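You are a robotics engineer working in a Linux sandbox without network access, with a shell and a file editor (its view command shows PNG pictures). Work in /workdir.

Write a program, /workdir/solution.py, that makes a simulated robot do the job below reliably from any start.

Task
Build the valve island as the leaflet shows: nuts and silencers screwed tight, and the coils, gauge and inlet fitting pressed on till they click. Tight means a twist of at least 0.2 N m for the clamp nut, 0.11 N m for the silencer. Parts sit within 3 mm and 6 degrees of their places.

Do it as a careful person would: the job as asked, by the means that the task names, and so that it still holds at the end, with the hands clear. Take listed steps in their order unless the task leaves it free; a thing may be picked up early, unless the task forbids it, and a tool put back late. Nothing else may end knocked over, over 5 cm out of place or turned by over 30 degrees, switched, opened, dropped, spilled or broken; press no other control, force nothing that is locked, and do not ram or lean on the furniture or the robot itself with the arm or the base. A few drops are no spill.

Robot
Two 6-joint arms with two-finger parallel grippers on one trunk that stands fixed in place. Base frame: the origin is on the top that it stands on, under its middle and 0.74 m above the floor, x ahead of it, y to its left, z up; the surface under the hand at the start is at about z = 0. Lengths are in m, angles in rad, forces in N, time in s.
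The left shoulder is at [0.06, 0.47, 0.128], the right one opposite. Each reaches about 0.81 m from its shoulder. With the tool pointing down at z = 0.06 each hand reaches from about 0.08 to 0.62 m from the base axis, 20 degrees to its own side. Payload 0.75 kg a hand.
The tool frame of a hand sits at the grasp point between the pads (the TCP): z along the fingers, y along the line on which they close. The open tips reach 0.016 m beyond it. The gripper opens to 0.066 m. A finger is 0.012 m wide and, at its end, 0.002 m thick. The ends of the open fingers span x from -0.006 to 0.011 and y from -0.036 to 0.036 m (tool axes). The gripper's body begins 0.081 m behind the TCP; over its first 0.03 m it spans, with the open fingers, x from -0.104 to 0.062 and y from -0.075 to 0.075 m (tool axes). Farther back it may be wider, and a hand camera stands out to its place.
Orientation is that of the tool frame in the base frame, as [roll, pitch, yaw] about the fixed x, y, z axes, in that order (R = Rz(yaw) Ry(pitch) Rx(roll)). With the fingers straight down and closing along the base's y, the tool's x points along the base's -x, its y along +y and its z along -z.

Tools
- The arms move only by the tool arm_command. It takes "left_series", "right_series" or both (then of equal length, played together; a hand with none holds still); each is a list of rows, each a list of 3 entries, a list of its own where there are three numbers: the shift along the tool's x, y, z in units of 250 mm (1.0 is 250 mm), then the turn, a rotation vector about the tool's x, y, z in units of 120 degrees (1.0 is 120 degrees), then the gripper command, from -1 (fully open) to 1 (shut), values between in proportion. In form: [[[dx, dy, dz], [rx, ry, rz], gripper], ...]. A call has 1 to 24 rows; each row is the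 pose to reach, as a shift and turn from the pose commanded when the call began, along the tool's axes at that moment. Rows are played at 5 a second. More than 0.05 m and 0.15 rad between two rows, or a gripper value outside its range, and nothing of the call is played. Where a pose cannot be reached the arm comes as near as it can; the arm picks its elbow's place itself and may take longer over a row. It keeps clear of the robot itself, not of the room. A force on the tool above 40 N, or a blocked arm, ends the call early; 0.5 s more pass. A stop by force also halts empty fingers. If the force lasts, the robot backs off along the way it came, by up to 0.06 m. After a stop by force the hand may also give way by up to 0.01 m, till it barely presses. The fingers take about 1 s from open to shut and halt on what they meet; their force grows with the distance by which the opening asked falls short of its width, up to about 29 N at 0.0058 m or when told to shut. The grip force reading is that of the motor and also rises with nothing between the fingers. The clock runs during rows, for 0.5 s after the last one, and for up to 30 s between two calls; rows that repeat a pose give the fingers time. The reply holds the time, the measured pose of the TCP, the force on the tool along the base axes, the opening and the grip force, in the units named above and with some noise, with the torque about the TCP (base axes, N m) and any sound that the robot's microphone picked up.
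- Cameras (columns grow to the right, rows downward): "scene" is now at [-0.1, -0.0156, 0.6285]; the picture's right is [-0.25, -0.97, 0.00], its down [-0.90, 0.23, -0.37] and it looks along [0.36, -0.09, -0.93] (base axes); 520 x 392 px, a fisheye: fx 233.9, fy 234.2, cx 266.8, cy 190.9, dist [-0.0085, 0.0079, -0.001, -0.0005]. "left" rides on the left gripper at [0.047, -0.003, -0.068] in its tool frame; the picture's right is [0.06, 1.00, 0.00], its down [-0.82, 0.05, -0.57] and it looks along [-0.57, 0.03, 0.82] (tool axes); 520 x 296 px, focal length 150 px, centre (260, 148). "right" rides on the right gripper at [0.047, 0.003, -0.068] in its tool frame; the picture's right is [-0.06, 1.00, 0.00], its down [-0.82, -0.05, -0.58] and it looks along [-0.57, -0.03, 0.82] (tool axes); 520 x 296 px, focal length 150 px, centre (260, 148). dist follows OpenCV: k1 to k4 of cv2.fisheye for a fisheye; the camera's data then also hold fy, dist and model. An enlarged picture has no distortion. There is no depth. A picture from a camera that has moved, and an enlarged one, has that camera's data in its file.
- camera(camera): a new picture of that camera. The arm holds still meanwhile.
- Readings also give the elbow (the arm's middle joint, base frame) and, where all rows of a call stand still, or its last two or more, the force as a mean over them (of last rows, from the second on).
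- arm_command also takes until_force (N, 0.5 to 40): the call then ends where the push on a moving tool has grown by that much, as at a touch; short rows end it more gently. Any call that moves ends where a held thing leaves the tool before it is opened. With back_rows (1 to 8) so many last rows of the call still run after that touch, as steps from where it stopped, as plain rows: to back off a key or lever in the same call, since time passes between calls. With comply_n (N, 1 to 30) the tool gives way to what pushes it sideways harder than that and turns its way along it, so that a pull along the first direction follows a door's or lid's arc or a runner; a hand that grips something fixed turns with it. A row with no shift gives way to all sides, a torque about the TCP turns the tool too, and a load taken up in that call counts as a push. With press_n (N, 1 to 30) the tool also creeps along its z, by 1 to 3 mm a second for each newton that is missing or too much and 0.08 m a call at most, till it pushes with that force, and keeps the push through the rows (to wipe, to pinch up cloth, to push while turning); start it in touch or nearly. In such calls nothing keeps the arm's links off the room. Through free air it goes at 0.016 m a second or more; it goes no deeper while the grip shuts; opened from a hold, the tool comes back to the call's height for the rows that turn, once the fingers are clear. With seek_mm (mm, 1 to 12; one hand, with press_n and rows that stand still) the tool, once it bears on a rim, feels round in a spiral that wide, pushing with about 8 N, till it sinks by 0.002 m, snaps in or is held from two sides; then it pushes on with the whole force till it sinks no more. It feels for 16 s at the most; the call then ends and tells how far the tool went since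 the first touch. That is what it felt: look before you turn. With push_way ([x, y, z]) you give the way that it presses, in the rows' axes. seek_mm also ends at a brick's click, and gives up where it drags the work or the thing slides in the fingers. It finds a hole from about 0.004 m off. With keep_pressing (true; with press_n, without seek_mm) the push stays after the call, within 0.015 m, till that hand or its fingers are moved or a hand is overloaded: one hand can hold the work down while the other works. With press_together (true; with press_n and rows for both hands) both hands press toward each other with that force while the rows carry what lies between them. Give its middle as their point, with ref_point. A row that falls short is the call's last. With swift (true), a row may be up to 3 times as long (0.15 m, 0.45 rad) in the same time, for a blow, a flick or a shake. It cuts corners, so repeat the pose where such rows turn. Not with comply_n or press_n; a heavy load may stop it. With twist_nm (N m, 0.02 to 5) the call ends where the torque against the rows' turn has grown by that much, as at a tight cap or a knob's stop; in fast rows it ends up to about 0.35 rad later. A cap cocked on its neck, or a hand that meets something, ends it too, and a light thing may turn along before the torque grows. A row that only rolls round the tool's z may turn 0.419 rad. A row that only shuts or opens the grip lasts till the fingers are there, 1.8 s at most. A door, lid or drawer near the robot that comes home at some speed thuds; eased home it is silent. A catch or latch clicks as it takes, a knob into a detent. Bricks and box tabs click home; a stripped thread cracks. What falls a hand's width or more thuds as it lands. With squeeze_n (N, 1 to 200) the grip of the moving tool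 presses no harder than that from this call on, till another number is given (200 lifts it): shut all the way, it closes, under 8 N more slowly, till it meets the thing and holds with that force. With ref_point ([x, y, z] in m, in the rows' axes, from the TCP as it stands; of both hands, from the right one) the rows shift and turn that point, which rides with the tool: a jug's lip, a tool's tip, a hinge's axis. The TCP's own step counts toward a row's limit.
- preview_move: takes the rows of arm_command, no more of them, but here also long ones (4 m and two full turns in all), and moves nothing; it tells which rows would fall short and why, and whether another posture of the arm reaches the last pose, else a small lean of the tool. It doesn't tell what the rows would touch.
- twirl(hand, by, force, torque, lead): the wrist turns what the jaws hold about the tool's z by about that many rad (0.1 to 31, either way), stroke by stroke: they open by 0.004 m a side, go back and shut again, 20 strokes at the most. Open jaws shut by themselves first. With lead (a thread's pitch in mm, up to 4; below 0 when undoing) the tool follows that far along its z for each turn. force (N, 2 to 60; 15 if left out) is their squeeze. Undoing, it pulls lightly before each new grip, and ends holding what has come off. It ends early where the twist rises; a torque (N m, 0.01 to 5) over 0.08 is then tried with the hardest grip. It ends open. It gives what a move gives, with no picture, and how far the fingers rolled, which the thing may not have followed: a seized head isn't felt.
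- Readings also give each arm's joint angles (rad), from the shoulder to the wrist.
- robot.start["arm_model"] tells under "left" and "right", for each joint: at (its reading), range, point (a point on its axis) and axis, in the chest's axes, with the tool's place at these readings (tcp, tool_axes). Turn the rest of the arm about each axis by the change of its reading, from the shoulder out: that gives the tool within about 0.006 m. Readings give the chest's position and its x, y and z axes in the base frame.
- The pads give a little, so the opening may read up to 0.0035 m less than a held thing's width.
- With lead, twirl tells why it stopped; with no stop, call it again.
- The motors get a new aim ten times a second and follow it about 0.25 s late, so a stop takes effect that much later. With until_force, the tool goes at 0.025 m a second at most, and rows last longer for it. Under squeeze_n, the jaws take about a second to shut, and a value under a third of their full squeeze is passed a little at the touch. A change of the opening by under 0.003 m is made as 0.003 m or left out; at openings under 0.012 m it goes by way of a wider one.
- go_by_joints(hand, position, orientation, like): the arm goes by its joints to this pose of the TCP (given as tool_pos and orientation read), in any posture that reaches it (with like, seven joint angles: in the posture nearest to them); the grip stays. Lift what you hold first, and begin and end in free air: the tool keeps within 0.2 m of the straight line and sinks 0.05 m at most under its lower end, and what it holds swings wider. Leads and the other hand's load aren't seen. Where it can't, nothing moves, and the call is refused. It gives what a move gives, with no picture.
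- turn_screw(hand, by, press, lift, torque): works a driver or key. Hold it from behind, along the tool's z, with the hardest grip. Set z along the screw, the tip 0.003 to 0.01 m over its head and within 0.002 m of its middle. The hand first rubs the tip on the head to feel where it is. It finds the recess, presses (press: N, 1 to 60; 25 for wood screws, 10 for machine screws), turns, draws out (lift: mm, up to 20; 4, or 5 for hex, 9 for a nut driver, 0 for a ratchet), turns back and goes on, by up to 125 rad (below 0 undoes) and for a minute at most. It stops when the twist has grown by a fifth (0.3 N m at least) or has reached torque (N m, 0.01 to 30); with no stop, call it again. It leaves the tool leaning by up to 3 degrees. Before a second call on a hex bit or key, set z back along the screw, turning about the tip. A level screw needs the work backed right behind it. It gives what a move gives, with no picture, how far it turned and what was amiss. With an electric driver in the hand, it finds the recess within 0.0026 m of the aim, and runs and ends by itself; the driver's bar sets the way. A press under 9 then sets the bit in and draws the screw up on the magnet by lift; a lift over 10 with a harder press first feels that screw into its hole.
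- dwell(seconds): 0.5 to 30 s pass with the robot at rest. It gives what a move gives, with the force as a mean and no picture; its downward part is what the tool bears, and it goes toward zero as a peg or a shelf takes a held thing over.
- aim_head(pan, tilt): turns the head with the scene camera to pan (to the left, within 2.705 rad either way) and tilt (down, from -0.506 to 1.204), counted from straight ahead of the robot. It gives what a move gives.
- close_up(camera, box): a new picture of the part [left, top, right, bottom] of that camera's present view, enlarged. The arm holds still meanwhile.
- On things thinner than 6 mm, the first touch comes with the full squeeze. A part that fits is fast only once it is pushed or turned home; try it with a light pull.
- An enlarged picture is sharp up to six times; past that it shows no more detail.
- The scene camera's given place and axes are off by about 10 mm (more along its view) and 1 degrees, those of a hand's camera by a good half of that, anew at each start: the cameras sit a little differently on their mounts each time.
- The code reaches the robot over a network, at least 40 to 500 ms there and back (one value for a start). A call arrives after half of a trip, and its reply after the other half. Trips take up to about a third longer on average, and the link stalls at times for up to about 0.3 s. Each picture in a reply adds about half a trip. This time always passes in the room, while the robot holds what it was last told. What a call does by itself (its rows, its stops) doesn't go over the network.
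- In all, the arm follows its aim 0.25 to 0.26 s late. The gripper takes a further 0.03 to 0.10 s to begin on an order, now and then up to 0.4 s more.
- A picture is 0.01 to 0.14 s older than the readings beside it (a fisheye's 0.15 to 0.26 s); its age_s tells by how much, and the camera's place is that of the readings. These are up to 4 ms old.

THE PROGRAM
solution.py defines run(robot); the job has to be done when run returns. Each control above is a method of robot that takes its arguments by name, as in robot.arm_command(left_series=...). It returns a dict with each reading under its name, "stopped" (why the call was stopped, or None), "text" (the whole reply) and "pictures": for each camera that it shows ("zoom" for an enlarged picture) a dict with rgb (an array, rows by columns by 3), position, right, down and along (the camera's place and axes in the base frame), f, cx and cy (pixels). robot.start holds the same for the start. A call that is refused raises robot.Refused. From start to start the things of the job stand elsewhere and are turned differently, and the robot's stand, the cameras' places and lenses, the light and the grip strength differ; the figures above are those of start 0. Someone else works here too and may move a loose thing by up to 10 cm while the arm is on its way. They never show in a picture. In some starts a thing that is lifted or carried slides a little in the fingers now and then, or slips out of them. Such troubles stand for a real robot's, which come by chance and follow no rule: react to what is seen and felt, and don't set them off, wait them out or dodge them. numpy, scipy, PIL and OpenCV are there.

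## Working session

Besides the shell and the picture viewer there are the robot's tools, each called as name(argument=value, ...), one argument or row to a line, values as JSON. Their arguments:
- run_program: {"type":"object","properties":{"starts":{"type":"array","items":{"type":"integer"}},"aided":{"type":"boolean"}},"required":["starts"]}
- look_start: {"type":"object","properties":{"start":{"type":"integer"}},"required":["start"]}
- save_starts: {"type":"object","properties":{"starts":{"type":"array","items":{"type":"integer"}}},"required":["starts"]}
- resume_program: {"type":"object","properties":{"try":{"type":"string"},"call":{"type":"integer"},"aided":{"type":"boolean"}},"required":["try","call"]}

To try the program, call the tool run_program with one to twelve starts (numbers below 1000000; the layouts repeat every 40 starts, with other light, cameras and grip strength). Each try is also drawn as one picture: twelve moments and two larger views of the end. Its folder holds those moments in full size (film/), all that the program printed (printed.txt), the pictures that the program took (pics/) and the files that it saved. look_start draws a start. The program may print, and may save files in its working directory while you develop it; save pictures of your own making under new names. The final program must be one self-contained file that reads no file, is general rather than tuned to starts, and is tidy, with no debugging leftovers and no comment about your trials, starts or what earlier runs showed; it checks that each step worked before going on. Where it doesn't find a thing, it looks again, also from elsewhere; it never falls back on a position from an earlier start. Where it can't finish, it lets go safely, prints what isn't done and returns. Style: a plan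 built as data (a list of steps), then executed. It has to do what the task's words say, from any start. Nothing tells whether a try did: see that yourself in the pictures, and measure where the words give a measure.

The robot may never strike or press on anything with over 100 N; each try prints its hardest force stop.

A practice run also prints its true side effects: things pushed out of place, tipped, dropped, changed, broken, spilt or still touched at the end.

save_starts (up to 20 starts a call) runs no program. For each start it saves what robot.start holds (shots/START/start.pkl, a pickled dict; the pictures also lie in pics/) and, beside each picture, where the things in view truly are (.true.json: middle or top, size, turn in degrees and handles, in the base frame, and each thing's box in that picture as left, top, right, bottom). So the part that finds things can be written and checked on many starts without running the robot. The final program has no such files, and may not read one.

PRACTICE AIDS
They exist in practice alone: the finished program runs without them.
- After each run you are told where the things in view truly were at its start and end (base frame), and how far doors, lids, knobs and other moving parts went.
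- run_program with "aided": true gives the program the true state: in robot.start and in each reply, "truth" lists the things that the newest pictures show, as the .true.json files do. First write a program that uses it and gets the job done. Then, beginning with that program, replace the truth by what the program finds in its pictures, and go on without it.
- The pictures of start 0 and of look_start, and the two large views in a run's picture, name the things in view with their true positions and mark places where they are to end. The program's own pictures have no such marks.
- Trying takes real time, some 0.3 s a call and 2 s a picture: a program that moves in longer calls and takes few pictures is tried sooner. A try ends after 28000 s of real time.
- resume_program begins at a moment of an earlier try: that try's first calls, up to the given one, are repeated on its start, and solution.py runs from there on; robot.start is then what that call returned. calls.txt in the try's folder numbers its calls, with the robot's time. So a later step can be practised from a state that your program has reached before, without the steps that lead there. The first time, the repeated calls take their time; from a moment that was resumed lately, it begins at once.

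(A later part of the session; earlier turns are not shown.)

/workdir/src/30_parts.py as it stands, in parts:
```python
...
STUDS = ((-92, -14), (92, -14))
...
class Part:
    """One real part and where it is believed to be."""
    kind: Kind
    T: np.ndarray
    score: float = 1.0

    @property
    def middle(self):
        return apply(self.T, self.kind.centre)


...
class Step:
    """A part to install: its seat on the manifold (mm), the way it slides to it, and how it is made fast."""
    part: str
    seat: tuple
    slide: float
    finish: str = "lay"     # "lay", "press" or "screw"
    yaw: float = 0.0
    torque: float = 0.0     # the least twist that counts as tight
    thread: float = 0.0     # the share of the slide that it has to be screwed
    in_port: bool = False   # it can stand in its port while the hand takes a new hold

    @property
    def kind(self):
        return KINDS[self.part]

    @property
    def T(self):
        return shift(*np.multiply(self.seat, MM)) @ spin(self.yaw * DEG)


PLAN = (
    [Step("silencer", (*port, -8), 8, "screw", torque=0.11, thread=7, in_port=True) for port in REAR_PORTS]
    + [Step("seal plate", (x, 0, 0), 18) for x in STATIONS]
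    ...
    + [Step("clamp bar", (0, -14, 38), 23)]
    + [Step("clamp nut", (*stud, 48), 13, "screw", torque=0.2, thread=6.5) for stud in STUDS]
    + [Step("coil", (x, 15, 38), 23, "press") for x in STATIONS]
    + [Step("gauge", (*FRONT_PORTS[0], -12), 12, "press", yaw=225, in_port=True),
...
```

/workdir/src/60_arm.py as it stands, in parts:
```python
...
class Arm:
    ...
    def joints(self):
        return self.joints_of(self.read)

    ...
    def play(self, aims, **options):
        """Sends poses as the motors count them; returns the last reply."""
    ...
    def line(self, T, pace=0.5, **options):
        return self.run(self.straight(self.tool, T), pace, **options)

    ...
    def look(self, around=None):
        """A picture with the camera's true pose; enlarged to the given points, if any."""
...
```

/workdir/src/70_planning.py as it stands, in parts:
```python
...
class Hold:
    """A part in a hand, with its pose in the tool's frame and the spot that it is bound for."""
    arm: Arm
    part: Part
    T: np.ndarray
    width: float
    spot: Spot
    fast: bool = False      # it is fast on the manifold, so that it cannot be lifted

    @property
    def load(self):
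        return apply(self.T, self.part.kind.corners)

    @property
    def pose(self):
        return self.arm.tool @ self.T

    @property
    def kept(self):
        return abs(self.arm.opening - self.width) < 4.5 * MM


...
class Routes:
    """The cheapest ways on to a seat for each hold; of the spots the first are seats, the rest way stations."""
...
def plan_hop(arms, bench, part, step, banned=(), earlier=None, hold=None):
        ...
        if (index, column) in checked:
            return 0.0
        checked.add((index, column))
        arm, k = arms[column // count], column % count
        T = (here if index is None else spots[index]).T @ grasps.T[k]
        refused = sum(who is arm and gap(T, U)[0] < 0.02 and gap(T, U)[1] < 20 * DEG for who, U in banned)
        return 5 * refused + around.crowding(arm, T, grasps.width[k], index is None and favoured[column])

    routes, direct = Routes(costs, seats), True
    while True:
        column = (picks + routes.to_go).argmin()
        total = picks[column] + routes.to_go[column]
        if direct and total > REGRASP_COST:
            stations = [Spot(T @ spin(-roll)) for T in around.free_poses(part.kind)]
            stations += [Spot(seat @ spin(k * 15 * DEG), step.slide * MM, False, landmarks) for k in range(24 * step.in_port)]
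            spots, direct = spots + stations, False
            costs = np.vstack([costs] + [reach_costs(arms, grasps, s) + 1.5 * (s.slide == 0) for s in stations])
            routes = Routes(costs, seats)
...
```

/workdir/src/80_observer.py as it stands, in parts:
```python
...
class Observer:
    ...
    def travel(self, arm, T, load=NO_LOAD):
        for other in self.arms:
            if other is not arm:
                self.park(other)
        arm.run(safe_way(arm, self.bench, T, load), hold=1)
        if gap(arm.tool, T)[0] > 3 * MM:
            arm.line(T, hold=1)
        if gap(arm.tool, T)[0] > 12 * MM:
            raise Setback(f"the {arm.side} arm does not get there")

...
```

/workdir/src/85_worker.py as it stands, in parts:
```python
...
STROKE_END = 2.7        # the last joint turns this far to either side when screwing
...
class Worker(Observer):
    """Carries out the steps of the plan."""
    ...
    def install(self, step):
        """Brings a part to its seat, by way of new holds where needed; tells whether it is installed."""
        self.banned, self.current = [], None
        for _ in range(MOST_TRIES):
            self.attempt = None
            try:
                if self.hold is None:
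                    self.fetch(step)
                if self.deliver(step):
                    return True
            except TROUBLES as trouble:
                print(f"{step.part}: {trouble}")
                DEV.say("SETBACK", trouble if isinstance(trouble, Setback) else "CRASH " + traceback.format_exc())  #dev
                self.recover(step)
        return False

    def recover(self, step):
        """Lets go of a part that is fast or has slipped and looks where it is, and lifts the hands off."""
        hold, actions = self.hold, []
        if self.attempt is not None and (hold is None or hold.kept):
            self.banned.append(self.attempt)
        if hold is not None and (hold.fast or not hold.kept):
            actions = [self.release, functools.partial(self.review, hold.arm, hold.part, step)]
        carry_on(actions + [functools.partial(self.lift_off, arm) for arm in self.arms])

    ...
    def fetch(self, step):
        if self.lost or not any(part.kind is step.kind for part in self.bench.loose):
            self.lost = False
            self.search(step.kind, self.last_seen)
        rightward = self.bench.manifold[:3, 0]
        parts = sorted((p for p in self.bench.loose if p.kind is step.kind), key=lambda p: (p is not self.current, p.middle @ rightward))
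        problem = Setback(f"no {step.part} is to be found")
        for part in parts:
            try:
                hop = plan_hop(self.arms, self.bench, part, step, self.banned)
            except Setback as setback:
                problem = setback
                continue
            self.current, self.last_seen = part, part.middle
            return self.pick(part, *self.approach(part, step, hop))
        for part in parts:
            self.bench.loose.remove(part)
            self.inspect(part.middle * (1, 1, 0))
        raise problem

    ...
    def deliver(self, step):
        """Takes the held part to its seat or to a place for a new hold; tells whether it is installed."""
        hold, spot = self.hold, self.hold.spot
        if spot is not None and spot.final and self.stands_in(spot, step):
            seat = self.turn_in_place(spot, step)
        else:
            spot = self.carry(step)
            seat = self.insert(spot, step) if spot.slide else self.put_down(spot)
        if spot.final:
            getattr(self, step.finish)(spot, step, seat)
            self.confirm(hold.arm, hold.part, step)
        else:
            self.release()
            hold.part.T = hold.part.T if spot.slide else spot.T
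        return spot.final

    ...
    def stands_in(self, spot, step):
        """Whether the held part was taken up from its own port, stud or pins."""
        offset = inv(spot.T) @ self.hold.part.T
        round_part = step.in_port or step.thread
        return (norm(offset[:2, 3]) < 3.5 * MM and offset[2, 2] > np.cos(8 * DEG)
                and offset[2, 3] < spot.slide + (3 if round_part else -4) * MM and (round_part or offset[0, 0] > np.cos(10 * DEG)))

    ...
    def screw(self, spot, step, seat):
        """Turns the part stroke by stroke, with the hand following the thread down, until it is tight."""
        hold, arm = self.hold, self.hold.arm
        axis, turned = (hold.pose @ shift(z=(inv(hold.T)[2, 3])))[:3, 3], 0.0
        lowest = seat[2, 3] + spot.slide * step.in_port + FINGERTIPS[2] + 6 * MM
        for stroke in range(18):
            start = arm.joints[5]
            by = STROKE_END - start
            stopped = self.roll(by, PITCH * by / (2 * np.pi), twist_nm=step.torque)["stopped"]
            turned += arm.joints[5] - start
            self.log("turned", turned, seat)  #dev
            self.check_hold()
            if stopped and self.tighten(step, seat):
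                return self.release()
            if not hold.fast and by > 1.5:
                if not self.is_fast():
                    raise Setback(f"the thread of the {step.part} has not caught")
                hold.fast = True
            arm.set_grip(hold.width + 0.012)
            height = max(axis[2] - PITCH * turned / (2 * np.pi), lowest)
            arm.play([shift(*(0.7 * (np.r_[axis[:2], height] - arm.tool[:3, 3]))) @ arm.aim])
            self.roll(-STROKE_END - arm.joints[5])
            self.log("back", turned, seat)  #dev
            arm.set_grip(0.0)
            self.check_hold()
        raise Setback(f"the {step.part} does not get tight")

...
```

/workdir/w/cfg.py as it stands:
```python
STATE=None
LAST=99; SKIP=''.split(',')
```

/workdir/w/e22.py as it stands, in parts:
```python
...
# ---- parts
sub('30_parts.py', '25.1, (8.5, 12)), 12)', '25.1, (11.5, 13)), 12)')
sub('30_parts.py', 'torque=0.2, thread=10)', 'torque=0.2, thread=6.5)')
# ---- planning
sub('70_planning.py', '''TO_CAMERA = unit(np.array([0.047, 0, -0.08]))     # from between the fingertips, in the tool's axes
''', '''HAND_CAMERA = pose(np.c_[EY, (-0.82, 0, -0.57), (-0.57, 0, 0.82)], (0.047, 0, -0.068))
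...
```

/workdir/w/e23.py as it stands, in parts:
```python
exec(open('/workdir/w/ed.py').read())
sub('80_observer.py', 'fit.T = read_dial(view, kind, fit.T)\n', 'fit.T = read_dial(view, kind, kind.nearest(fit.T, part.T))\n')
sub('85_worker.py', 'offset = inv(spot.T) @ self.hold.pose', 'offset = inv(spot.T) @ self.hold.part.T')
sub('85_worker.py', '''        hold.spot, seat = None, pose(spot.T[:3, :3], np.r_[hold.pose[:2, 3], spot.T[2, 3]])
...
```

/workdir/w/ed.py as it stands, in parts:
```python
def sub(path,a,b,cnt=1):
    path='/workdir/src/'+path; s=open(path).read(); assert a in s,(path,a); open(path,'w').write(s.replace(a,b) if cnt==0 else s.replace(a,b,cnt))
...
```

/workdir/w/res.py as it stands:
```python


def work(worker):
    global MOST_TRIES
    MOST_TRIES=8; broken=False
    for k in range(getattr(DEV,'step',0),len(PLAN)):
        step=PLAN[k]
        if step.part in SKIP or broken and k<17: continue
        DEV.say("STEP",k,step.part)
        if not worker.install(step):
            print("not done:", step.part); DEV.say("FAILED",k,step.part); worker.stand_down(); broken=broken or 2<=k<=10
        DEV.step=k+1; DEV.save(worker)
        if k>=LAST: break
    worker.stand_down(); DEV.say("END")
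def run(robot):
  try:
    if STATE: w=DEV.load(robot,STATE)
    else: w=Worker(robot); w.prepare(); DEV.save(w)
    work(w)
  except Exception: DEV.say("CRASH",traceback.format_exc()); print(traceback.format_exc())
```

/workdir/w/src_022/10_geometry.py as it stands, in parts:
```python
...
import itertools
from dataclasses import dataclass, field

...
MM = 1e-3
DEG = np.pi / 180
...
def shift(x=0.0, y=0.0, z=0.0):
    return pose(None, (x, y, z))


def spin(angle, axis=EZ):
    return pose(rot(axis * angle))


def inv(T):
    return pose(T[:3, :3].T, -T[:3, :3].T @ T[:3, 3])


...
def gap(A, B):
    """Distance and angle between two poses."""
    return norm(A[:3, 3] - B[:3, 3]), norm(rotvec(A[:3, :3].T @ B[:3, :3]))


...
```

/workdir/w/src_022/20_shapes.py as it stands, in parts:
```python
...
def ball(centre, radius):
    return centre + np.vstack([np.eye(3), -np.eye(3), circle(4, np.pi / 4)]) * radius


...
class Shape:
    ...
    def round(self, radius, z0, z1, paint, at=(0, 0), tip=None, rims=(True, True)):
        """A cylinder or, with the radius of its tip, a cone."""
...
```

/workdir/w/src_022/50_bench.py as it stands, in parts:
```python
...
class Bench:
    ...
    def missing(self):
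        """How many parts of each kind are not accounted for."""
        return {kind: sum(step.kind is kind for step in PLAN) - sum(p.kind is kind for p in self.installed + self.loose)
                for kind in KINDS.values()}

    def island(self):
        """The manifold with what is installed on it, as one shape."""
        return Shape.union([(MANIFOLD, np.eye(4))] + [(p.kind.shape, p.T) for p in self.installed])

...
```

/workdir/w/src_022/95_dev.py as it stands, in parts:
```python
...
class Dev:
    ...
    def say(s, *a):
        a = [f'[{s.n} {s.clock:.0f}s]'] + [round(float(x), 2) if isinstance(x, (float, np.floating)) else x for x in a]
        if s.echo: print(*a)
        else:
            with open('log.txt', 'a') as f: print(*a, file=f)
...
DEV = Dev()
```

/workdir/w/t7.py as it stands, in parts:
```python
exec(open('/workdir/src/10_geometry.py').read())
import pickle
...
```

```bash
cd /workdir; ls w | head -80; ls runs | tail -12; cat w/tq.sh w/lg.sh
```

```text
a.png
b.png
ba.py
ba2.py
base.py
benches
c.png
c1.py
c2.py
cal1.py
cal2.py
cal3.py
cal4.py
cal5.py
cal6.py
cfg.py
cu.pkl
dbg
dbg.py
e22.py
e23.py
ed.py
full.py
gal.py
j1.py
kin0.py
lay.py
lg.sh
lib.py
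lm.py
log.txt
me.py
mkb.py
mont.py
ng.py
ng2.py
o.txt
o1.txt
o2.txt
off.py
p1.py
p2.py
p3.py
p4.py
p5.py
prof
q1.py
r0.png
res.py
room.py
rw.py
s1.py
s2.py
sh.py
src_018
src_021
src_022
sv.py
sv1.py
sv2.py
sv3.py
t1.py
t2.py
t3.py
t4.py
t5.py
t6.py
t7.py
t8.py
t9.py
top.py
tq.sh
tr.py
tr2.py
v1.py
v2.py
v3.py
v4.py
v5.py
v6.py
021_start29
021_start3
021_start7
022_start40
022_start42
022_start43
022_start47
022_start55
022_start62
022_start69
022_start74
999
#!/bin/bash
# tq.sh RUN FROMSTEP TOSTEP MINTURN
awk "/STEP $2 /,/STEP $3 /" $(ls -d /workdir/runs/$1* | head -1)/log.txt | grep -E "turned|tighten|STEP|SETB|RESULT" | sed 's/  */ /g; s/\[ /[/g' | python3 -c "
import sys,re
for l in sys.stdin:
    m=re.search(r'(turned|tighten) (\S+) (\[.*?\]) j6 (\S+) lag (\S+) tq (\S+) .* (\S+)$',l)
    if not m: print('\n'+l.strip()[:100],end='')
    elif m[1]=='turned':
        if float(m[2])>$4: print('\n T',m[2],m[3],'j6',m[4],'tq',m[6],'o',m[7],end=' | ')
    else: print('%.0f'%(-100*float(m[6])),end=' ')
print()"
#!/bin/bash
# lg.sh RUN from to [exclude regex]
awk -v a=$2 -v b=$3 '{n=substr($1,2)+0; if(n>=a&&n<=b)print}' $(ls -d /workdir/runs/$1* | head -1)/log.txt | grep -v "${4:-zzzz}" | sed 's/  */ /g; s/\[ /[/g' | cut -c1-170
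```

```bash
cd /workdir; for r in 42 55 62; do w/tq.sh 022_start$r 11 12 30; done; w/tq.sh 022_start42 0 2 26; grep -h -i -A3 "how far\|moving parts\|went" runs/022_start42/*.txt | head -20; ls runs/022_start42
```

```text
[540 1060s] STEP 11 clamp nut
 T 31.53 [1.11 -0.33 21.45] j6 2.69 tq -0.04 o 23.5 | 
 T 36.91 [1.31 -0.33 22.05] j6 2.69 tq -0.02 o 23.7 | 
 T 42.25 [1.9 -0.74 21.26] j6 2.64 tq 0.11 o 24.4 | 11 11 16 21 23 22 15 18 16 20 17 
 T 42.77 [-0.1 -1.03 19.07] j6 -2.17 tq 0.16 o 23.1 | 6 11 17 17 25 22 17 21 21 16 23 
 T 43.39 [-0.19 -0.84 19.38] j6 -2.09 tq 0.24 o 23.3 | 3 8 12 19 20 28 26 35 43 
[645 1251s] RESULT clamp nut [-0.37 0.18 -0.36 -0.04 -0.19 14.43]
[645 1251s] STEP 12 clamp nut

[545 1005s] STEP 11 clamp nut
 T 31.46 [-0.87 -0.06 24.27] j6 2.69 tq -0.07 o 23.1 | 
 T 36.84 [-0.98 0.04 23.76] j6 2.69 tq -0.02 o 23.1 | 
 T 42.22 [-0.77 1.56 23.18] j6 2.68 tq -0.15 o 23.1 | 
 T 42.42 [4.16 1.78 23. ] j6 -2.5 tq 0.12 o 22.8 | 5 5 4 1 5 3 8 7 9 6 4 
 T 42.58 [6.93 3.43 21.84] j6 -2.55 tq 0.1 o 19.8 | 
[631 1159s] SETBACK the clamp nut has slipped out of the fingers-5 2 0 -4 4 2 2 4 3 5 7 1 0 2 2 8 4 9 7 8 3 5 2 21 33 40 
[684 1223s] RESULT clamp nut [-0.14 0.35 -0.33 -0.23 -0.08 14.84]
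[684 1223s] STEP 12 clamp nut

[581 1057s] STEP 11 clamp nut
[627 1147s] SETBACK the thread of the clamp nut has not caught
[644 1181s] SETBACK the thread of the clamp nut has not caught
 T 32.1 [-0.6 0.55 22.43] j6 2.69 tq -0.05 o 23.4 | 
 T 37.47 [0.49 0.05 21.93] j6 2.68 tq -0.1 o 23.4 | 
 T 42.83 [0.39 0.05 20.73] j6 2.67 tq -0.23 o 23.4 | 
 T 43.58 [-1.71 -0.63 20.92] j6 -1.95 tq 0.07 o 23.4 | 8 14 25 25 25 23 25 27 22 21 23 
 T 44.09 [-1.3 0.26 21.22] j6 -2.18 tq 0.23 o 23.1 | -9 8 13 14 26 21 25 29 18 24 24 
 T 44.73 [-1.5 -0.13 21.42] j6 -2.06 tq 0.07 o 23.4 | 8 17 34 44 
[746 1336s] RESULT clamp nut [-0.32 0.48 -0.86 -0.15 -0.33 9.35]
[746 1336s] STEP 12 clamp nut

[39 107s] STEP 0 silencer
 T 29.75 [-0.59 0.11 39.87] j6 2.69 tq -0.04 o 16.6 | 
 T 32.25 [0.06 -0.7 40.14] j6 -0.19 tq 0.2 o 16.4 | 1 13 17 18 18 21 27 
[120 275s] RESULT silencer [-0.13 -0.15 1.37 0.51 0.47 -3.47]
[120 275s] STEP 1 silencer
 T 29.33 [-0.2 0.49 40.78] j6 2.69 tq -0.02 o 16.6 | 
 T 31.74 [-0.94 -1.5 40.12] j6 -0.28 tq 0.17 o 16.6 | -4 16 19 20 21 21 
[214 462s] RESULT silencer [0.33 -0.14 1.88 0.13 -0.23 12.28]
[214 462s] STEP 2 seal plate
[273 569s]    > arm_command {'press_n': 8, 'seek_mm': 4} the left tool went since the first touch: [0.0009, 0.0007, -0.0172] | stopped in row 2 (left hand): it sank and bears again, or is held from two sides
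[274 571s]    > arm_command {'until_force': 1} stopped in row 3 (left hand): the force on the tool changed by as much as was asked
[274 571s] pushed 1 [1.0, -2.4, 2.2] [287.36 -30.47  47.8 ]
[274 571s] FELT [-0.16 -0.88 -0.25 -0.4   0.35  0.11]
--
[303 630s]    > arm_command {'press_n': 8, 'seek_mm': 4} the left tool went since the first touch: [-0.0003, 0.0012, -0.0173] | stopped in row 2 (left hand): it sank and bears again, or is held from two sides
[304 631s]    > arm_command {'until_force': 1} stopped in row 3 (left hand): the force on the tool changed by as much as was asked
[304 631s] pushed 1 [1.3, -5.8, 2.5] [287.66 -70.21  48.64]
[304 631s] FELT [ 0.29  0.61  0.56  0.79 -1.32  0.13]
--
[525 1040s]    > arm_command {'press_n': 8, 'seek_mm': 4} the right tool went since the first touch: [0.0008, -0.0014, -0.016] | stopped in row 2 (right hand): it sank and bears again, or is held from two sides
[526 1041s]    > arm_command {'until_force': 1} stopped in row 3 (right hand): the force on the tool changed by as much as was asked
[526 1041s] pushed 1 [-0.9, -2.0, -2.4] [281.8  -61.13  93.44]
[526 1041s] FELT [-0.44 -1.27  7.8   0.29 -1.37 -0.35]
--
[670 1320s]    > arm_command {'press_n': 8, 'seek_mm': 4} the right tool went since the first touch: [0.0019, -0.0008, -0.0047]
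[671 1322s]    > arm_command {'until_force': 1} stopped in row 3 (right hand): the force on the tool changed by as much as was asked
[671 1322s] pushed 1 [-0.7, -0.2, 1.8] [ 279.61 -142.32  111.17]
[671 1322s] FELT [-1.96 -1.16  8.97  0.34 -0.08 -0.78]
--
calls.pkl
calls.txt
dbg
film
film.png
log.txt
pics
printed.txt
raw.pkl
solution.py
st
```

```bash
cd /workdir; cp -r src w/src_023; cat >> w/exp1.py <<'E'

def tighten(self, step, seat):
    arm=self.hold.arm; tw=[]
    for k in range(110):
        if arm.joints[5]>2.95: break
        arm.play([arm.aim @ spin(0.02)] * 2); tw.append((round(arm.joints[5],3),int(100*arm.twist)))
        if 'crack' in self.link.sounds or arm.twist>1.2: break
    DEV.say("EXP", ' '.join(f'{a}:{b}' for a,b in tw), repr(self.link.sounds.strip()), arm.opening/MM)
    return len(tw)>=110 or 'crack' in self.link.sounds or arm.twist>1.2
Worker.tighten=tighten
E
echo "STATE='/workdir/runs/022_start42/st/39.pkl'; LAST=0; SKIP=[]" > w/cfg.py; ./build.sh dev w/cfg.py w/res.py w/exp1.py; cat build.sh
```

```text
2597 solution.py
#!/bin/bash
# build.sh final | dev [extra files]
cd /workdir
if [ "$1" = final ]; then cat src/[1-8]*.py src/90*.py | grep -v '#dev$' > solution.py; else shift; cat src/[1-9]*.py "$@" > solution.py; fi
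python3 -m py_compile solution.py && wc -l solution.py
```

resume_program(
  try="022_start42",
  call=39,
)

```text
start 42: the program ran to its end; ended at 397 s after 182 calls; force stops 0; side effects: none; picture: runs/023_start42/film.png
truly, at the start (base frame, m): clamp bar middle [0.217, -0.134, 0.005], turned 101.0 degrees; seal plate middle [0.28, 0.337, 0.017], turned -90.0 degrees; blue valve middle [0.461, 0.28, 0.028], turned 146.0 degrees; seal plate middle [0.28, 0.289, 0.017], turned -90.0 degrees; red valve middle [0.491, -0.089, 0.028], turned 172.0 degrees; seal plate middle [0.28, 0.241, 0.017], turned -90.0 degrees; blue valve middle [0.423, -0.111, 0.028], turned -30.0 degrees; seal plate middle [0.28, 0.193, 0.017], turned -90.0 degrees; silver valve middle [0.396, 0.355, 0.028], turned -67.0 degrees; solenoid coil middle [0.36, -0.08, 0.013], turned 104.0 degrees; solenoid coil middle [0.463, -0.212, 0.013], turned 128.0 degrees; solenoid coil middle [0.357, -0.261, 0.013], turned 82.0 degrees; solenoid coil middle [0.474, -0.4, 0.013], turned 112.0 degrees; clamp nut middle [0.362, 0.177, 0.008], turned -88.0 degrees; clamp nut middle [0.123, 0.037, 0.008], turned -98.0 degrees; silencer middle [0.41, -0.028, 0.009], turned -169.0 degrees
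truly, at the end (base frame, m): clamp bar middle [0.217, -0.134, 0.005], turned 101.0 degrees; seal plate middle [0.28, 0.337, 0.017], turned -90.0 degrees; blue valve middle [0.461, 0.28, 0.028], turned 146.0 degrees; seal plate middle [0.28, 0.289, 0.017], turned -90.0 degrees; red valve middle [0.491, -0.089, 0.028], turned 172.0 degrees; seal plate middle [0.28, 0.241, 0.017], turned -90.0 degrees; blue valve middle [0.423, -0.111, 0.028], turned -30.0 degrees; seal plate middle [0.28, 0.193, 0.017], turned -90.0 degrees; silver valve middle [0.396, 0.355, 0.028], turned -67.0 degrees; solenoid coil middle [0.36, -0.08, 0.013], turned 104.0 degrees; solenoid coil middle [0.463, -0.212, 0.013], turned 128.0 degrees; solenoid coil middle [0.357, -0.261, 0.013], turned 82.0 degrees; solenoid coil middle [0.474, -0.4, 0.013], turned 112.0 degrees; clamp nut middle [0.362, 0.177, 0.008], turned -88.0 degrees; clamp nut middle [0.123, 0.037, 0.008], turned -98.0 degrees; silencer middle [0.318, 0.088, 0.048], turned -76.0 degrees
```

```bash
cd /workdir; grep -E "EXP|turned|RESULT" runs/023_start42/log.txt | sed 's/  */ /g' | cut -c1-1500 | tail -8
```

```text
[79 188s] turned 8.22 [-1.18 -0.05 40.69] j6 2.69 lag 8.49 tq -0.02 [-1.0, 0.0, 3.1] 16.6
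[84 200s] turned 13.6 [-1.46 0.17 39.71] j6 2.69 lag 9.33 tq -0.03 [-0.7, 2.0, 2.8] 16.6
[89 211s] turned 18.99 [-0.69 -0.45 39.8 ] j6 2.69 lag 9.09 tq 0.0 [0.0, -0.1, 1.6] 16.6
[94 222s] turned 24.37 [-0.58 -0.34 40.49] j6 2.69 lag 11.09 tq -0.02 [-1.7, 3.8, 0.4] 16.4
[99 233s] turned 29.76 [-0.69 -0.44 39.39] j6 2.69 lag 10.4 tq -0.05 [-1.3, 1.7, 0.0] 16.6
[104 244s] turned 32.13 [ 0.07 -0.85 39.47] j6 -0.32 lag 0.0 tq 0.12 [1.3, -0.5, 0.5] 16.6
[214 383s] EXP -0.326:0 -0.324:13 -0.317:24 -0.298:23 -0.272:25 -0.256:25 -0.239:27 -0.217:29 -0.206:25 -0.18:31 -0.159:23 -0.138:25 -0.118:21 -0.09:22 -0.074:20 -0.055:20 -0.036:19 -0.015:20 0.008:18 0.031:15 0.051:16 0.068:17 0.088:17 0.104:22 0.126:24 0.139:23 0.162:24 0.181:28 0.2:28 0.22:26 0.242:25 0.267:24 0.287:21 0.303:19 0.331:18 0.349:20 0.369:17 0.399:13 0.415:17 0.437:19 0.451:20 0.471:20 0.491:16 0.507:22 0.525:23 0.542:21 0.566:25 0.588:26 0.601:22 0.63:22 0.646:27 0.669:22 0.685:23 0.705:20 0.735:21 0.754:17 0.771:16 0.796:11 0.824:11 0.839:20 0.851:21 0.873:21 0.889:19 0.905:19 0.929:26 0.948:19 0.962:28 0.984:27 1.002:29 1.023:27 1.045:25 1.069:23 1.094:11 1.112:21 1.129:22 1.159:13 1.172:17 1.197:13 1.223:16 1.244:13 1.252:15 1.273:19 1.287:20 1.315:23 1.328:22 1.345:25 1.363:25 1.386:27 1.403:28 1.427:23 1.449:23 1.476:17 1.489:21 1.516:15 1.537:13 1.561:15 1.58:11 1.597:15 1.623:14 1.642:11 1.651:19 1.677:15 1.69:23 1.706:25 1.729:22 1.746:29 1.767:25 1.788:24 1.808:25 1.836:21 '' 16.6
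[219 388s] RESULT silencer [ -0.11 0.47 1.42 -0.34 0.18 -15.42]
```

```bash
cd /workdir; cat > w/e24.py <<'E'
exec(open('/workdir/w/ed.py').read())
sub('30_parts.py','''    score: float = 1.0

    @property
    def middle''','''    score: float = 1.0
    fast: bool = False      # it is fast on the manifold, so that it cannot be lifted
    turned: float = 0.0     # how far it has been screwed on

    @property
    def middle''')
sub('30_parts.py','''    in_port: bool = False   # it can stand in its port while the hand takes a new hold
''','''    in_port: bool = False   # it can stand in its port while the hand takes a new hold
    turns: float = np.inf   # it is screwed on no farther than this for now
    again: bool = False     # it is on its seat from an earlier step
''')
sub('30_parts.py','''PLAN = (
''','''LEFT_NUT, RIGHT_NUT = (Step("clamp nut", (*stud, 48), 13, "screw", torque=0.2, thread=6.5) for stud in STUDS)
PLAN = (
''')
sub('30_parts.py','''    + [Step("clamp nut", (*stud, 48), 13, "screw", torque=0.2, thread=6.5) for stud in STUDS]
''','''    + [replace(LEFT_NUT, turns=5.3), RIGHT_NUT]        # one nut that is tight alone would lever the bar up
    + [replace(nut, again=True) for nut in (LEFT_NUT, RIGHT_NUT)]
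''')
sub('10_geometry.py','import dataclass','import dataclass, replace')
sub('50_bench.py','sum(step.kind is kind for step in PLAN)','sum(step.kind is kind and not step.again for step in PLAN)')
sub('70_planning.py','''    fast: bool = False      # it is fast on the manifold, so that it cannot be lifted
''','')
sub('70_planning.py','''    routes, direct = Routes(costs, seats), True
''','''    routes, direct = Routes(costs, seats), not part.fast
''')
sub('85_worker.py','hold.fast','hold.part.fast',0)
sub('85_worker.py','''        self.banned, self.current = [], None
''','''        self.banned, self.current = [], self.bench.take_back(step) if step.again else None
''')
sub('85_worker.py','''        parts = sorted((p for p in self.bench.loose if p.kind is step.kind), key=lambda p: (p is not self.current, p.middle @ rightward))
''','''        parts = sorted((p for p in self.bench.loose if p.kind is step.kind), key=lambda p: (p is not self.current, p.middle @ rightward))
        parts = [part for part in parts if part.fast] or parts
''')
sub('85_worker.py','''if spot is not None and spot.final and self.stands_in(spot, step):''','''if spot is not None and spot.final and (hold.part.fast or self.stands_in(spot, step)):''')
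sub('85_worker.py','''        axis, turned = (hold.pose @ shift(z=(inv(hold.T)[2, 3])))[:3, 3], 0.0
''','''        part, axis, turned = hold.part, (hold.pose @ shift(z=(inv(hold.T)[2, 3])))[:3, 3], 0.0
''')
sub('85_worker.py','''            by = STROKE_END - start
''','''            by = min(STROKE_END - start, 2 * np.pi * step.turns - part.turned)
''')
sub('85_worker.py','''            turned += arm.joints[5] - start
''','''            turned, part.turned = turned + arm.joints[5] - start, part.turned + arm.joints[5] - start
''')
sub('85_worker.py','''            if stopped and self.tighten(step, seat):
''','''            if part.turned > 2 * np.pi * (step.turns - 0.1) or stopped and self.tighten(step, seat):
''')
sub('50_bench.py','''    def island(self):''','''    def take_back(self, step):
        """Books the part on a step's seat as one that is to be worked on."""
        part = min(self.installed, key=lambda p: gap(p.T, step.T)[0])
        self.installed.remove(part)
        self.loose.append(Part(part.kind, self.manifold @ part.T, fast=True))
        return self.loose[-1]

    def island(self):''')
sub('80_observer.py','''        if gap(arm.tool, T)[0] > 3 * MM:
            arm.line(T, hold=1)
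        if gap(arm.tool, T)[0] > 12 * MM:
''','''        for slack in (3 * MM, 5 * MM, 7 * MM):
            if gap(arm.tool, T)[0] > slack:
                arm.line(T, hold=1)
        if gap(arm.tool, T)[0] > 15 * MM:
''')
E
python3 w/e24.py; head -12 src/10_geometry.py; sed -i 's/broken and k<17/broken and k<19/' w/res.py
cat > w/exp1.py <<'E'

def tighten(self, step, seat):
    arm=self.hold.arm; tw=[]
    def yaw():
        arm.look(ball(seat[:3,3],0.02))
        c=[t for t in DEV.truth if 'nut' in str(t.get('name',t))]
        return [(np.round(t.get('middle'),4).tolist(),t.get('turn', t.get('turned',t.get('turn_deg')))) for t in c]
    DEV.say("truth",str(DEV.truth)[:400])
    for k in range(100):
        if arm.joints[5]>2.95: break
        if k%10==0: DEV.say("EXP", ' '.join(f'{b}' for a,b in tw[-10:]), round(arm.joints[5]/DEG), yaw(), arm.opening/MM, (arm.tool-seat)[:3,3]/MM)
        arm.play([arm.aim @ spin(0.02)] * 2); tw.append((round(arm.joints[5],3),int(100*arm.twist)))
        if 'crack' in self.link.sounds or arm.twist>0.9: break
    DEV.say("EXP end", ' '.join(f'{b}' for a,b in tw[-10:]), round(arm.joints[5]/DEG), yaw(), repr(self.link.sounds.strip()), arm.opening/MM)
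    return len(tw)>=60 or 'crack' in self.link.sounds or arm.twist>0.9
Worker.tighten=tighten
E
echo "STATE='/workdir/runs/022_start42/st/540.pkl'; LAST=14; SKIP=[]" > w/cfg.py; ./build.sh dev w/cfg.py w/res.py w/exp1.py; python3 -c "
import json;d=json.load(open('shots/1/pics/000_scene.true.json')) if __import__('os').path.exists('shots/1/pics/000_scene.true.json') else None; print(str(d)[:500])"
```

```text
"""Builds the valve island with two arms, guided by the head camera and the hand cameras."""
import copy
import functools
import itertools
from dataclasses import dataclass, replace, field

import cv2
import numpy as np
from scipy.optimize import least_squares
from scipy.spatial import ConvexHull, cKDTree
from scipy.spatial.transform import Rotation

2617 solution.py
{'time_s': 0.0, 'things': [{'name': 'clamp bar', 'centre': [0.39, 0.14, 0.005], 'size': [0.208, 0.018, 0.01], 'yaw': 77.0, 'tilt': 0, 'foot_top_z': [0.0, 0.01], 'box': [193, 112, 253, 132]}, {'name': 'seal plate', 'centre': [0.23, 0.337, 0.017], 'size': [0.024, 0.056, 0.006], 'yaw': -90.0, 'tilt': 0, 'foot_top_z': [0.014, 0.02], 'box': [151, 154, 162, 171]}, {'name': 'blue valve', 'centre': [0.325, -0.067, 0.028], 'size': [0.024, 0.058, 0.055], 'yaw': -30.0, 'tilt': 0, 'foot_top_z': [0.0, 0.055]
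```

```bash
cd /workdir; sed -i 's/import dataclass, replace, field/import dataclass, field, replace/' src/10_geometry.py; sed -i "s/return \[(np.round.*/return [(t['centre'][2],t['yaw']) for t in c if norm(np.array(t['centre'])[:2]-seat[:2,3])<.03], [(t['centre'][2],t['tilt']) for t in DEV.truth if 'bar' in t['name']]/" w/exp1.py;  ./build.sh dev w/cfg.py w/res.py w/exp1.py
```

```text
2617 solution.py
```

resume_program(
  try="022_start42",
  call=540,
  aided=true,
)

```text
start 42: the program ran to its end; ended at 1861 s after 408 calls; force stops 8, the hardest at 54 N; side effects: none; picture: runs/024_start42/film.png
truly, at the start (base frame, m): clamp bar middle [0.217, -0.134, 0.005], turned 101.0 degrees; seal plate middle [0.28, 0.337, 0.017], turned -90.0 degrees; blue valve middle [0.461, 0.28, 0.028], turned 146.0 degrees; seal plate middle [0.28, 0.289, 0.017], turned -90.0 degrees; red valve middle [0.491, -0.089, 0.028], turned 172.0 degrees; seal plate middle [0.28, 0.241, 0.017], turned -90.0 degrees; blue valve middle [0.423, -0.111, 0.028], turned -30.0 degrees; seal plate middle [0.28, 0.193, 0.017], turned -90.0 degrees; silver valve middle [0.396, 0.355, 0.028], turned -67.0 degrees; solenoid coil middle [0.36, -0.08, 0.013], turned 104.0 degrees; solenoid coil middle [0.463, -0.212, 0.013], turned 128.0 degrees; solenoid coil middle [0.357, -0.261, 0.013], turned 82.0 degrees; solenoid coil middle [0.474, -0.4, 0.013], turned 112.0 degrees; clamp nut middle [0.362, 0.177, 0.008], turned -88.0 degrees; clamp nut middle [0.123, 0.037, 0.008], turned -98.0 degrees; silencer middle [0.41, -0.028, 0.009], turned -169.0 degrees
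truly, at the end (base frame, m): clamp bar middle [0.164, -0.064, 0.005], turned 106.0 degrees; seal plate middle [0.28, 0.337, 0.017], turned -90.0 degrees; blue valve middle [0.461, 0.28, 0.028], turned 146.0 degrees; seal plate middle [0.28, 0.289, 0.017], turned -90.0 degrees; red valve middle [0.491, -0.089, 0.028], turned 172.0 degrees; seal plate middle [0.28, 0.241, 0.017], turned -90.0 degrees; blue valve middle [0.423, -0.111, 0.028], turned -30.0 degrees; seal plate middle [0.28, 0.193, 0.017], turned -90.0 degrees; silver valve middle [0.396, 0.355, 0.028], turned -67.0 degrees; solenoid coil middle [0.36, -0.08, 0.013], turned 104.0 degrees; solenoid coil middle [0.463, -0.212, 0.013], turned 128.0 degrees; solenoid coil middle [0.357, -0.261, 0.013], turned 82.0 degrees; solenoid coil middle [0.474, -0.4, 0.013], turned 112.0 degrees; clamp nut middle [0.286, 0.042, 0.087], turned -30.0 degrees; clamp nut middle [0.093, -0.065, 0.008], turned 28.0 degrees; silencer middle [0.318, 0.088, 0.048], turned -56.0 degrees
clamp nut: the left arm was stopped: stopped in row 2 (left hand): the arm was blocked (arm near the robot's body); the commanded pose is now the measured one
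clamp nut: the left arm was stopped: stopped in row 9 (left hand): the held thing left the tool; the commanded pose is now the measured one
the clamp nut is not where it was
clamp nut: the manifold is not seen well enough
clamp nut: the manifold is not seen well enough
clamp nut: the manifold is not seen well enough
clamp nut: the manifold is not seen well enough
clamp nut: the manifold is not seen well enough
clamp nut: the manifold is not seen well enough
not done: clamp nut
clamp nut: the clamp nut is not where it was
clamp nut: the fingers did not get down beside the clamp nut
clamp nut: the fingers did not get down beside the clamp nut
clamp nut: the manifold is not seen well enough
clamp nut: the manifold is not seen well enough
clamp nut: the manifold is not seen well enough
clamp nut: the manifold is not seen well enough
clamp nut: the manifold is not seen well enough
not done: clamp nut
clamp nut: the left arm was stopped: stopped in row 6 (left hand): the held thing left the tool; the commanded pose is now the measured one
the clamp nut is not where it was
clamp nut: the manifold is not seen well enough
clamp nut: the manifold is not seen well enough
clamp nut: the manifold is not seen well enough
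clamp nut: the manifold is not seen well enough
clamp nut: the thread of the clamp nut has not caught
not done: clamp nut
clamp nut: no hand can bring the clamp nut to its place
clamp nut: the manifold is not seen well enough
clamp nut: the manifold is not seen well enough
clamp nut: the manifold is not seen well enough
clamp nut: the thread of the clamp nut has not caught
clamp nut: the manifold is not seen well enough
clamp nut: the manifold is not seen well enough
clamp nut: the manifold is not seen well enough
not done: clamp nut
```

```bash
cd /workdir; echo "STATE=None; LAST=14; SKIP=['silencer']" > w/cfg.py; ./build.sh dev w/cfg.py w/res.py w/exp1.py
```

```text
2617 solution.py
```

run_program(
  starts=[42,55],
  aided=true,
)

```text
start 42: the program ran to its end; ended at 1670 s after 732 calls; force stops 0; side effects: none; picture: runs/025_start42/film.png
truly, at the start (base frame, m): clamp bar middle [0.217, -0.134, 0.005], turned 101.0 degrees; seal plate middle [0.28, 0.337, 0.017], turned -90.0 degrees; blue valve middle [0.461, 0.28, 0.028], turned 146.0 degrees; seal plate middle [0.28, 0.289, 0.017], turned -90.0 degrees; red valve middle [0.491, -0.089, 0.028], turned 172.0 degrees; seal plate middle [0.28, 0.241, 0.017], turned -90.0 degrees; blue valve middle [0.423, -0.111, 0.028], turned -30.0 degrees; seal plate middle [0.28, 0.193, 0.017], turned -90.0 degrees; silver valve middle [0.396, 0.355, 0.028], turned -67.0 degrees; solenoid coil middle [0.36, -0.08, 0.013], turned 104.0 degrees; solenoid coil middle [0.463, -0.212, 0.013], turned 128.0 degrees; solenoid coil middle [0.357, -0.261, 0.013], turned 82.0 degrees; solenoid coil middle [0.474, -0.4, 0.013], turned 112.0 degrees; clamp nut middle [0.362, 0.177, 0.008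], turned -88.0 degrees; clamp nut middle [0.123, 0.037, 0.008], turned -98.0 degrees; silencer middle [0.41, -0.028, 0.009], turned -169.0 degrees
truly, at the end (base frame, m): clamp bar middle [0.276, -0.05, 0.075], turned -96.0 degrees; seal plate middle [0.3, 0.01, 0.035], turned -90.0 degrees; blue valve middle [0.3, 0.01, 0.066], turned -91.0 degrees; red valve middle [0.3, -0.03, 0.066], turned -90.0 degrees; blue valve middle [0.3, -0.07, 0.066], turned -90.0 degrees; seal plate middle [0.3, -0.11, 0.035], turned -90.0 degrees; silver valve middle [0.3, -0.11, 0.066], turned -90.0 degrees; solenoid coil middle [0.36, -0.08, 0.013], turned 104.0 degrees; solenoid coil middle [0.463, -0.212, 0.013], turned 128.0 degrees; solenoid coil middle [0.357, -0.261, 0.013], turned 82.0 degrees; solenoid coil middle [0.474, -0.4, 0.013], turned 112.0 degrees; clamp nut middle [0.362, 0.177, 0.008], turned -88.0 degrees; clamp nut middle [0.123, 0.037, 0.008], turned -98.0 degrees; silencer middle [0.41, -0.028, 0.009], turned -169.0 degrees; silencer middle [0.23, -0.419, 0.009], turned 81.0 degrees; inlet fitting middle [0.433, -0.28, 0.007], turned -158.0 degrees
clamp bar: the clamp bar does not go down to its seat
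clamp bar: the clamp bar does not go down to its seat
clamp bar: the right arm was stopped: stopped in row 5 (right hand): the held thing left the tool; the commanded pose is now the measured one
clamp bar: no hand can bring the clamp bar to its place
clamp bar: no hand can bring the clamp bar to its place
clamp bar: no hand can bring the clamp bar to its place
clamp bar: no hand can bring the clamp bar to its place
clamp bar: no hand can bring the clamp bar to its place
not done: clamp bar
gauge: the gauge does not go in

start 55: the program ran to its end; ended at 1175 s after 798 calls; force stops 0; side effects: none; picture: runs/025_start55/film.png
truly, at the start (base frame, m): clamp bar middle [0.257, 0.112, 0.005], turned -92.0 degrees; seal plate middle [0.221, -0.437, 0.017], turned 92.0 degrees; blue valve middle [0.363, -0.131, 0.028], turned 32.0 degrees; seal plate middle [0.22, -0.389, 0.017], turned 90.0 degrees; red valve middle [0.311, -0.438, 0.028], turned 107.0 degrees; seal plate middle [0.22, -0.341, 0.017], turned 90.0 degrees; blue valve middle [0.261, -0.152, 0.028], turned 176.0 degrees; seal plate middle [0.22, -0.293, 0.017], turned 90.0 degrees; silver valve middle [0.328, -0.276, 0.028], turned 81.0 degrees; solenoid coil middle [0.055, 0.084, 0.013], turned 79.0 degrees; solenoid coil middle [0.343, -0.027, 0.013], turned 24.0 degrees; solenoid coil middle [0.361, 0.102, 0.013], turned 148.0 degrees; solenoid coil middle [0.251, 0.401, 0.013], turned -100.0 degrees; clamp nut middle [0.06, -0.102, 0.008], turned 102.0 degrees; clamp nut middle [0.031, -0.176, 0.008], turned -132.0 degrees; silencer middle [0.143, 0.09, 0.009], turned 39.0 degrees
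truly, at the end (base frame, m): clamp bar middle [0.214, -0.05, 0.075], turned -90.0 degrees; seal plate middle [0.2, -0.11, 0.035], turned -90.0 degrees; blue valve middle [0.2, -0.03, 0.065], turned 90.0 degrees; seal plate middle [0.2, -0.07, 0.035], turned 90.0 degrees; red valve middle [0.2, -0.07, 0.065], turned 90.0 degrees; seal plate middle [0.2, -0.03, 0.035], turned 90.0 degrees; blue valve middle [0.2, -0.11, 0.065], turned 90.0 degrees; seal plate middle [0.2, 0.01, 0.035], turned -90.0 degrees; silver valve middle [0.2, 0.01, 0.065], turned 90.0 degrees; solenoid coil middle [0.055, 0.084, 0.013], turned 79.0 degrees; solenoid coil middle [0.343, -0.027, 0.013], turned 24.0 degrees; solenoid coil middle [0.361, 0.102, 0.013], turned 148.0 degrees; solenoid coil middle [0.251, 0.401, 0.013], turned -100.0 degrees; clamp nut middle [0.214, 0.042, 0.087], turned 1.0 degrees; clamp nut middle [0.214, -0.142, 0.087], turned -59.0 degrees; silencer middle [0.143, 0.09, 0.009], turned 39.0 degrees
```

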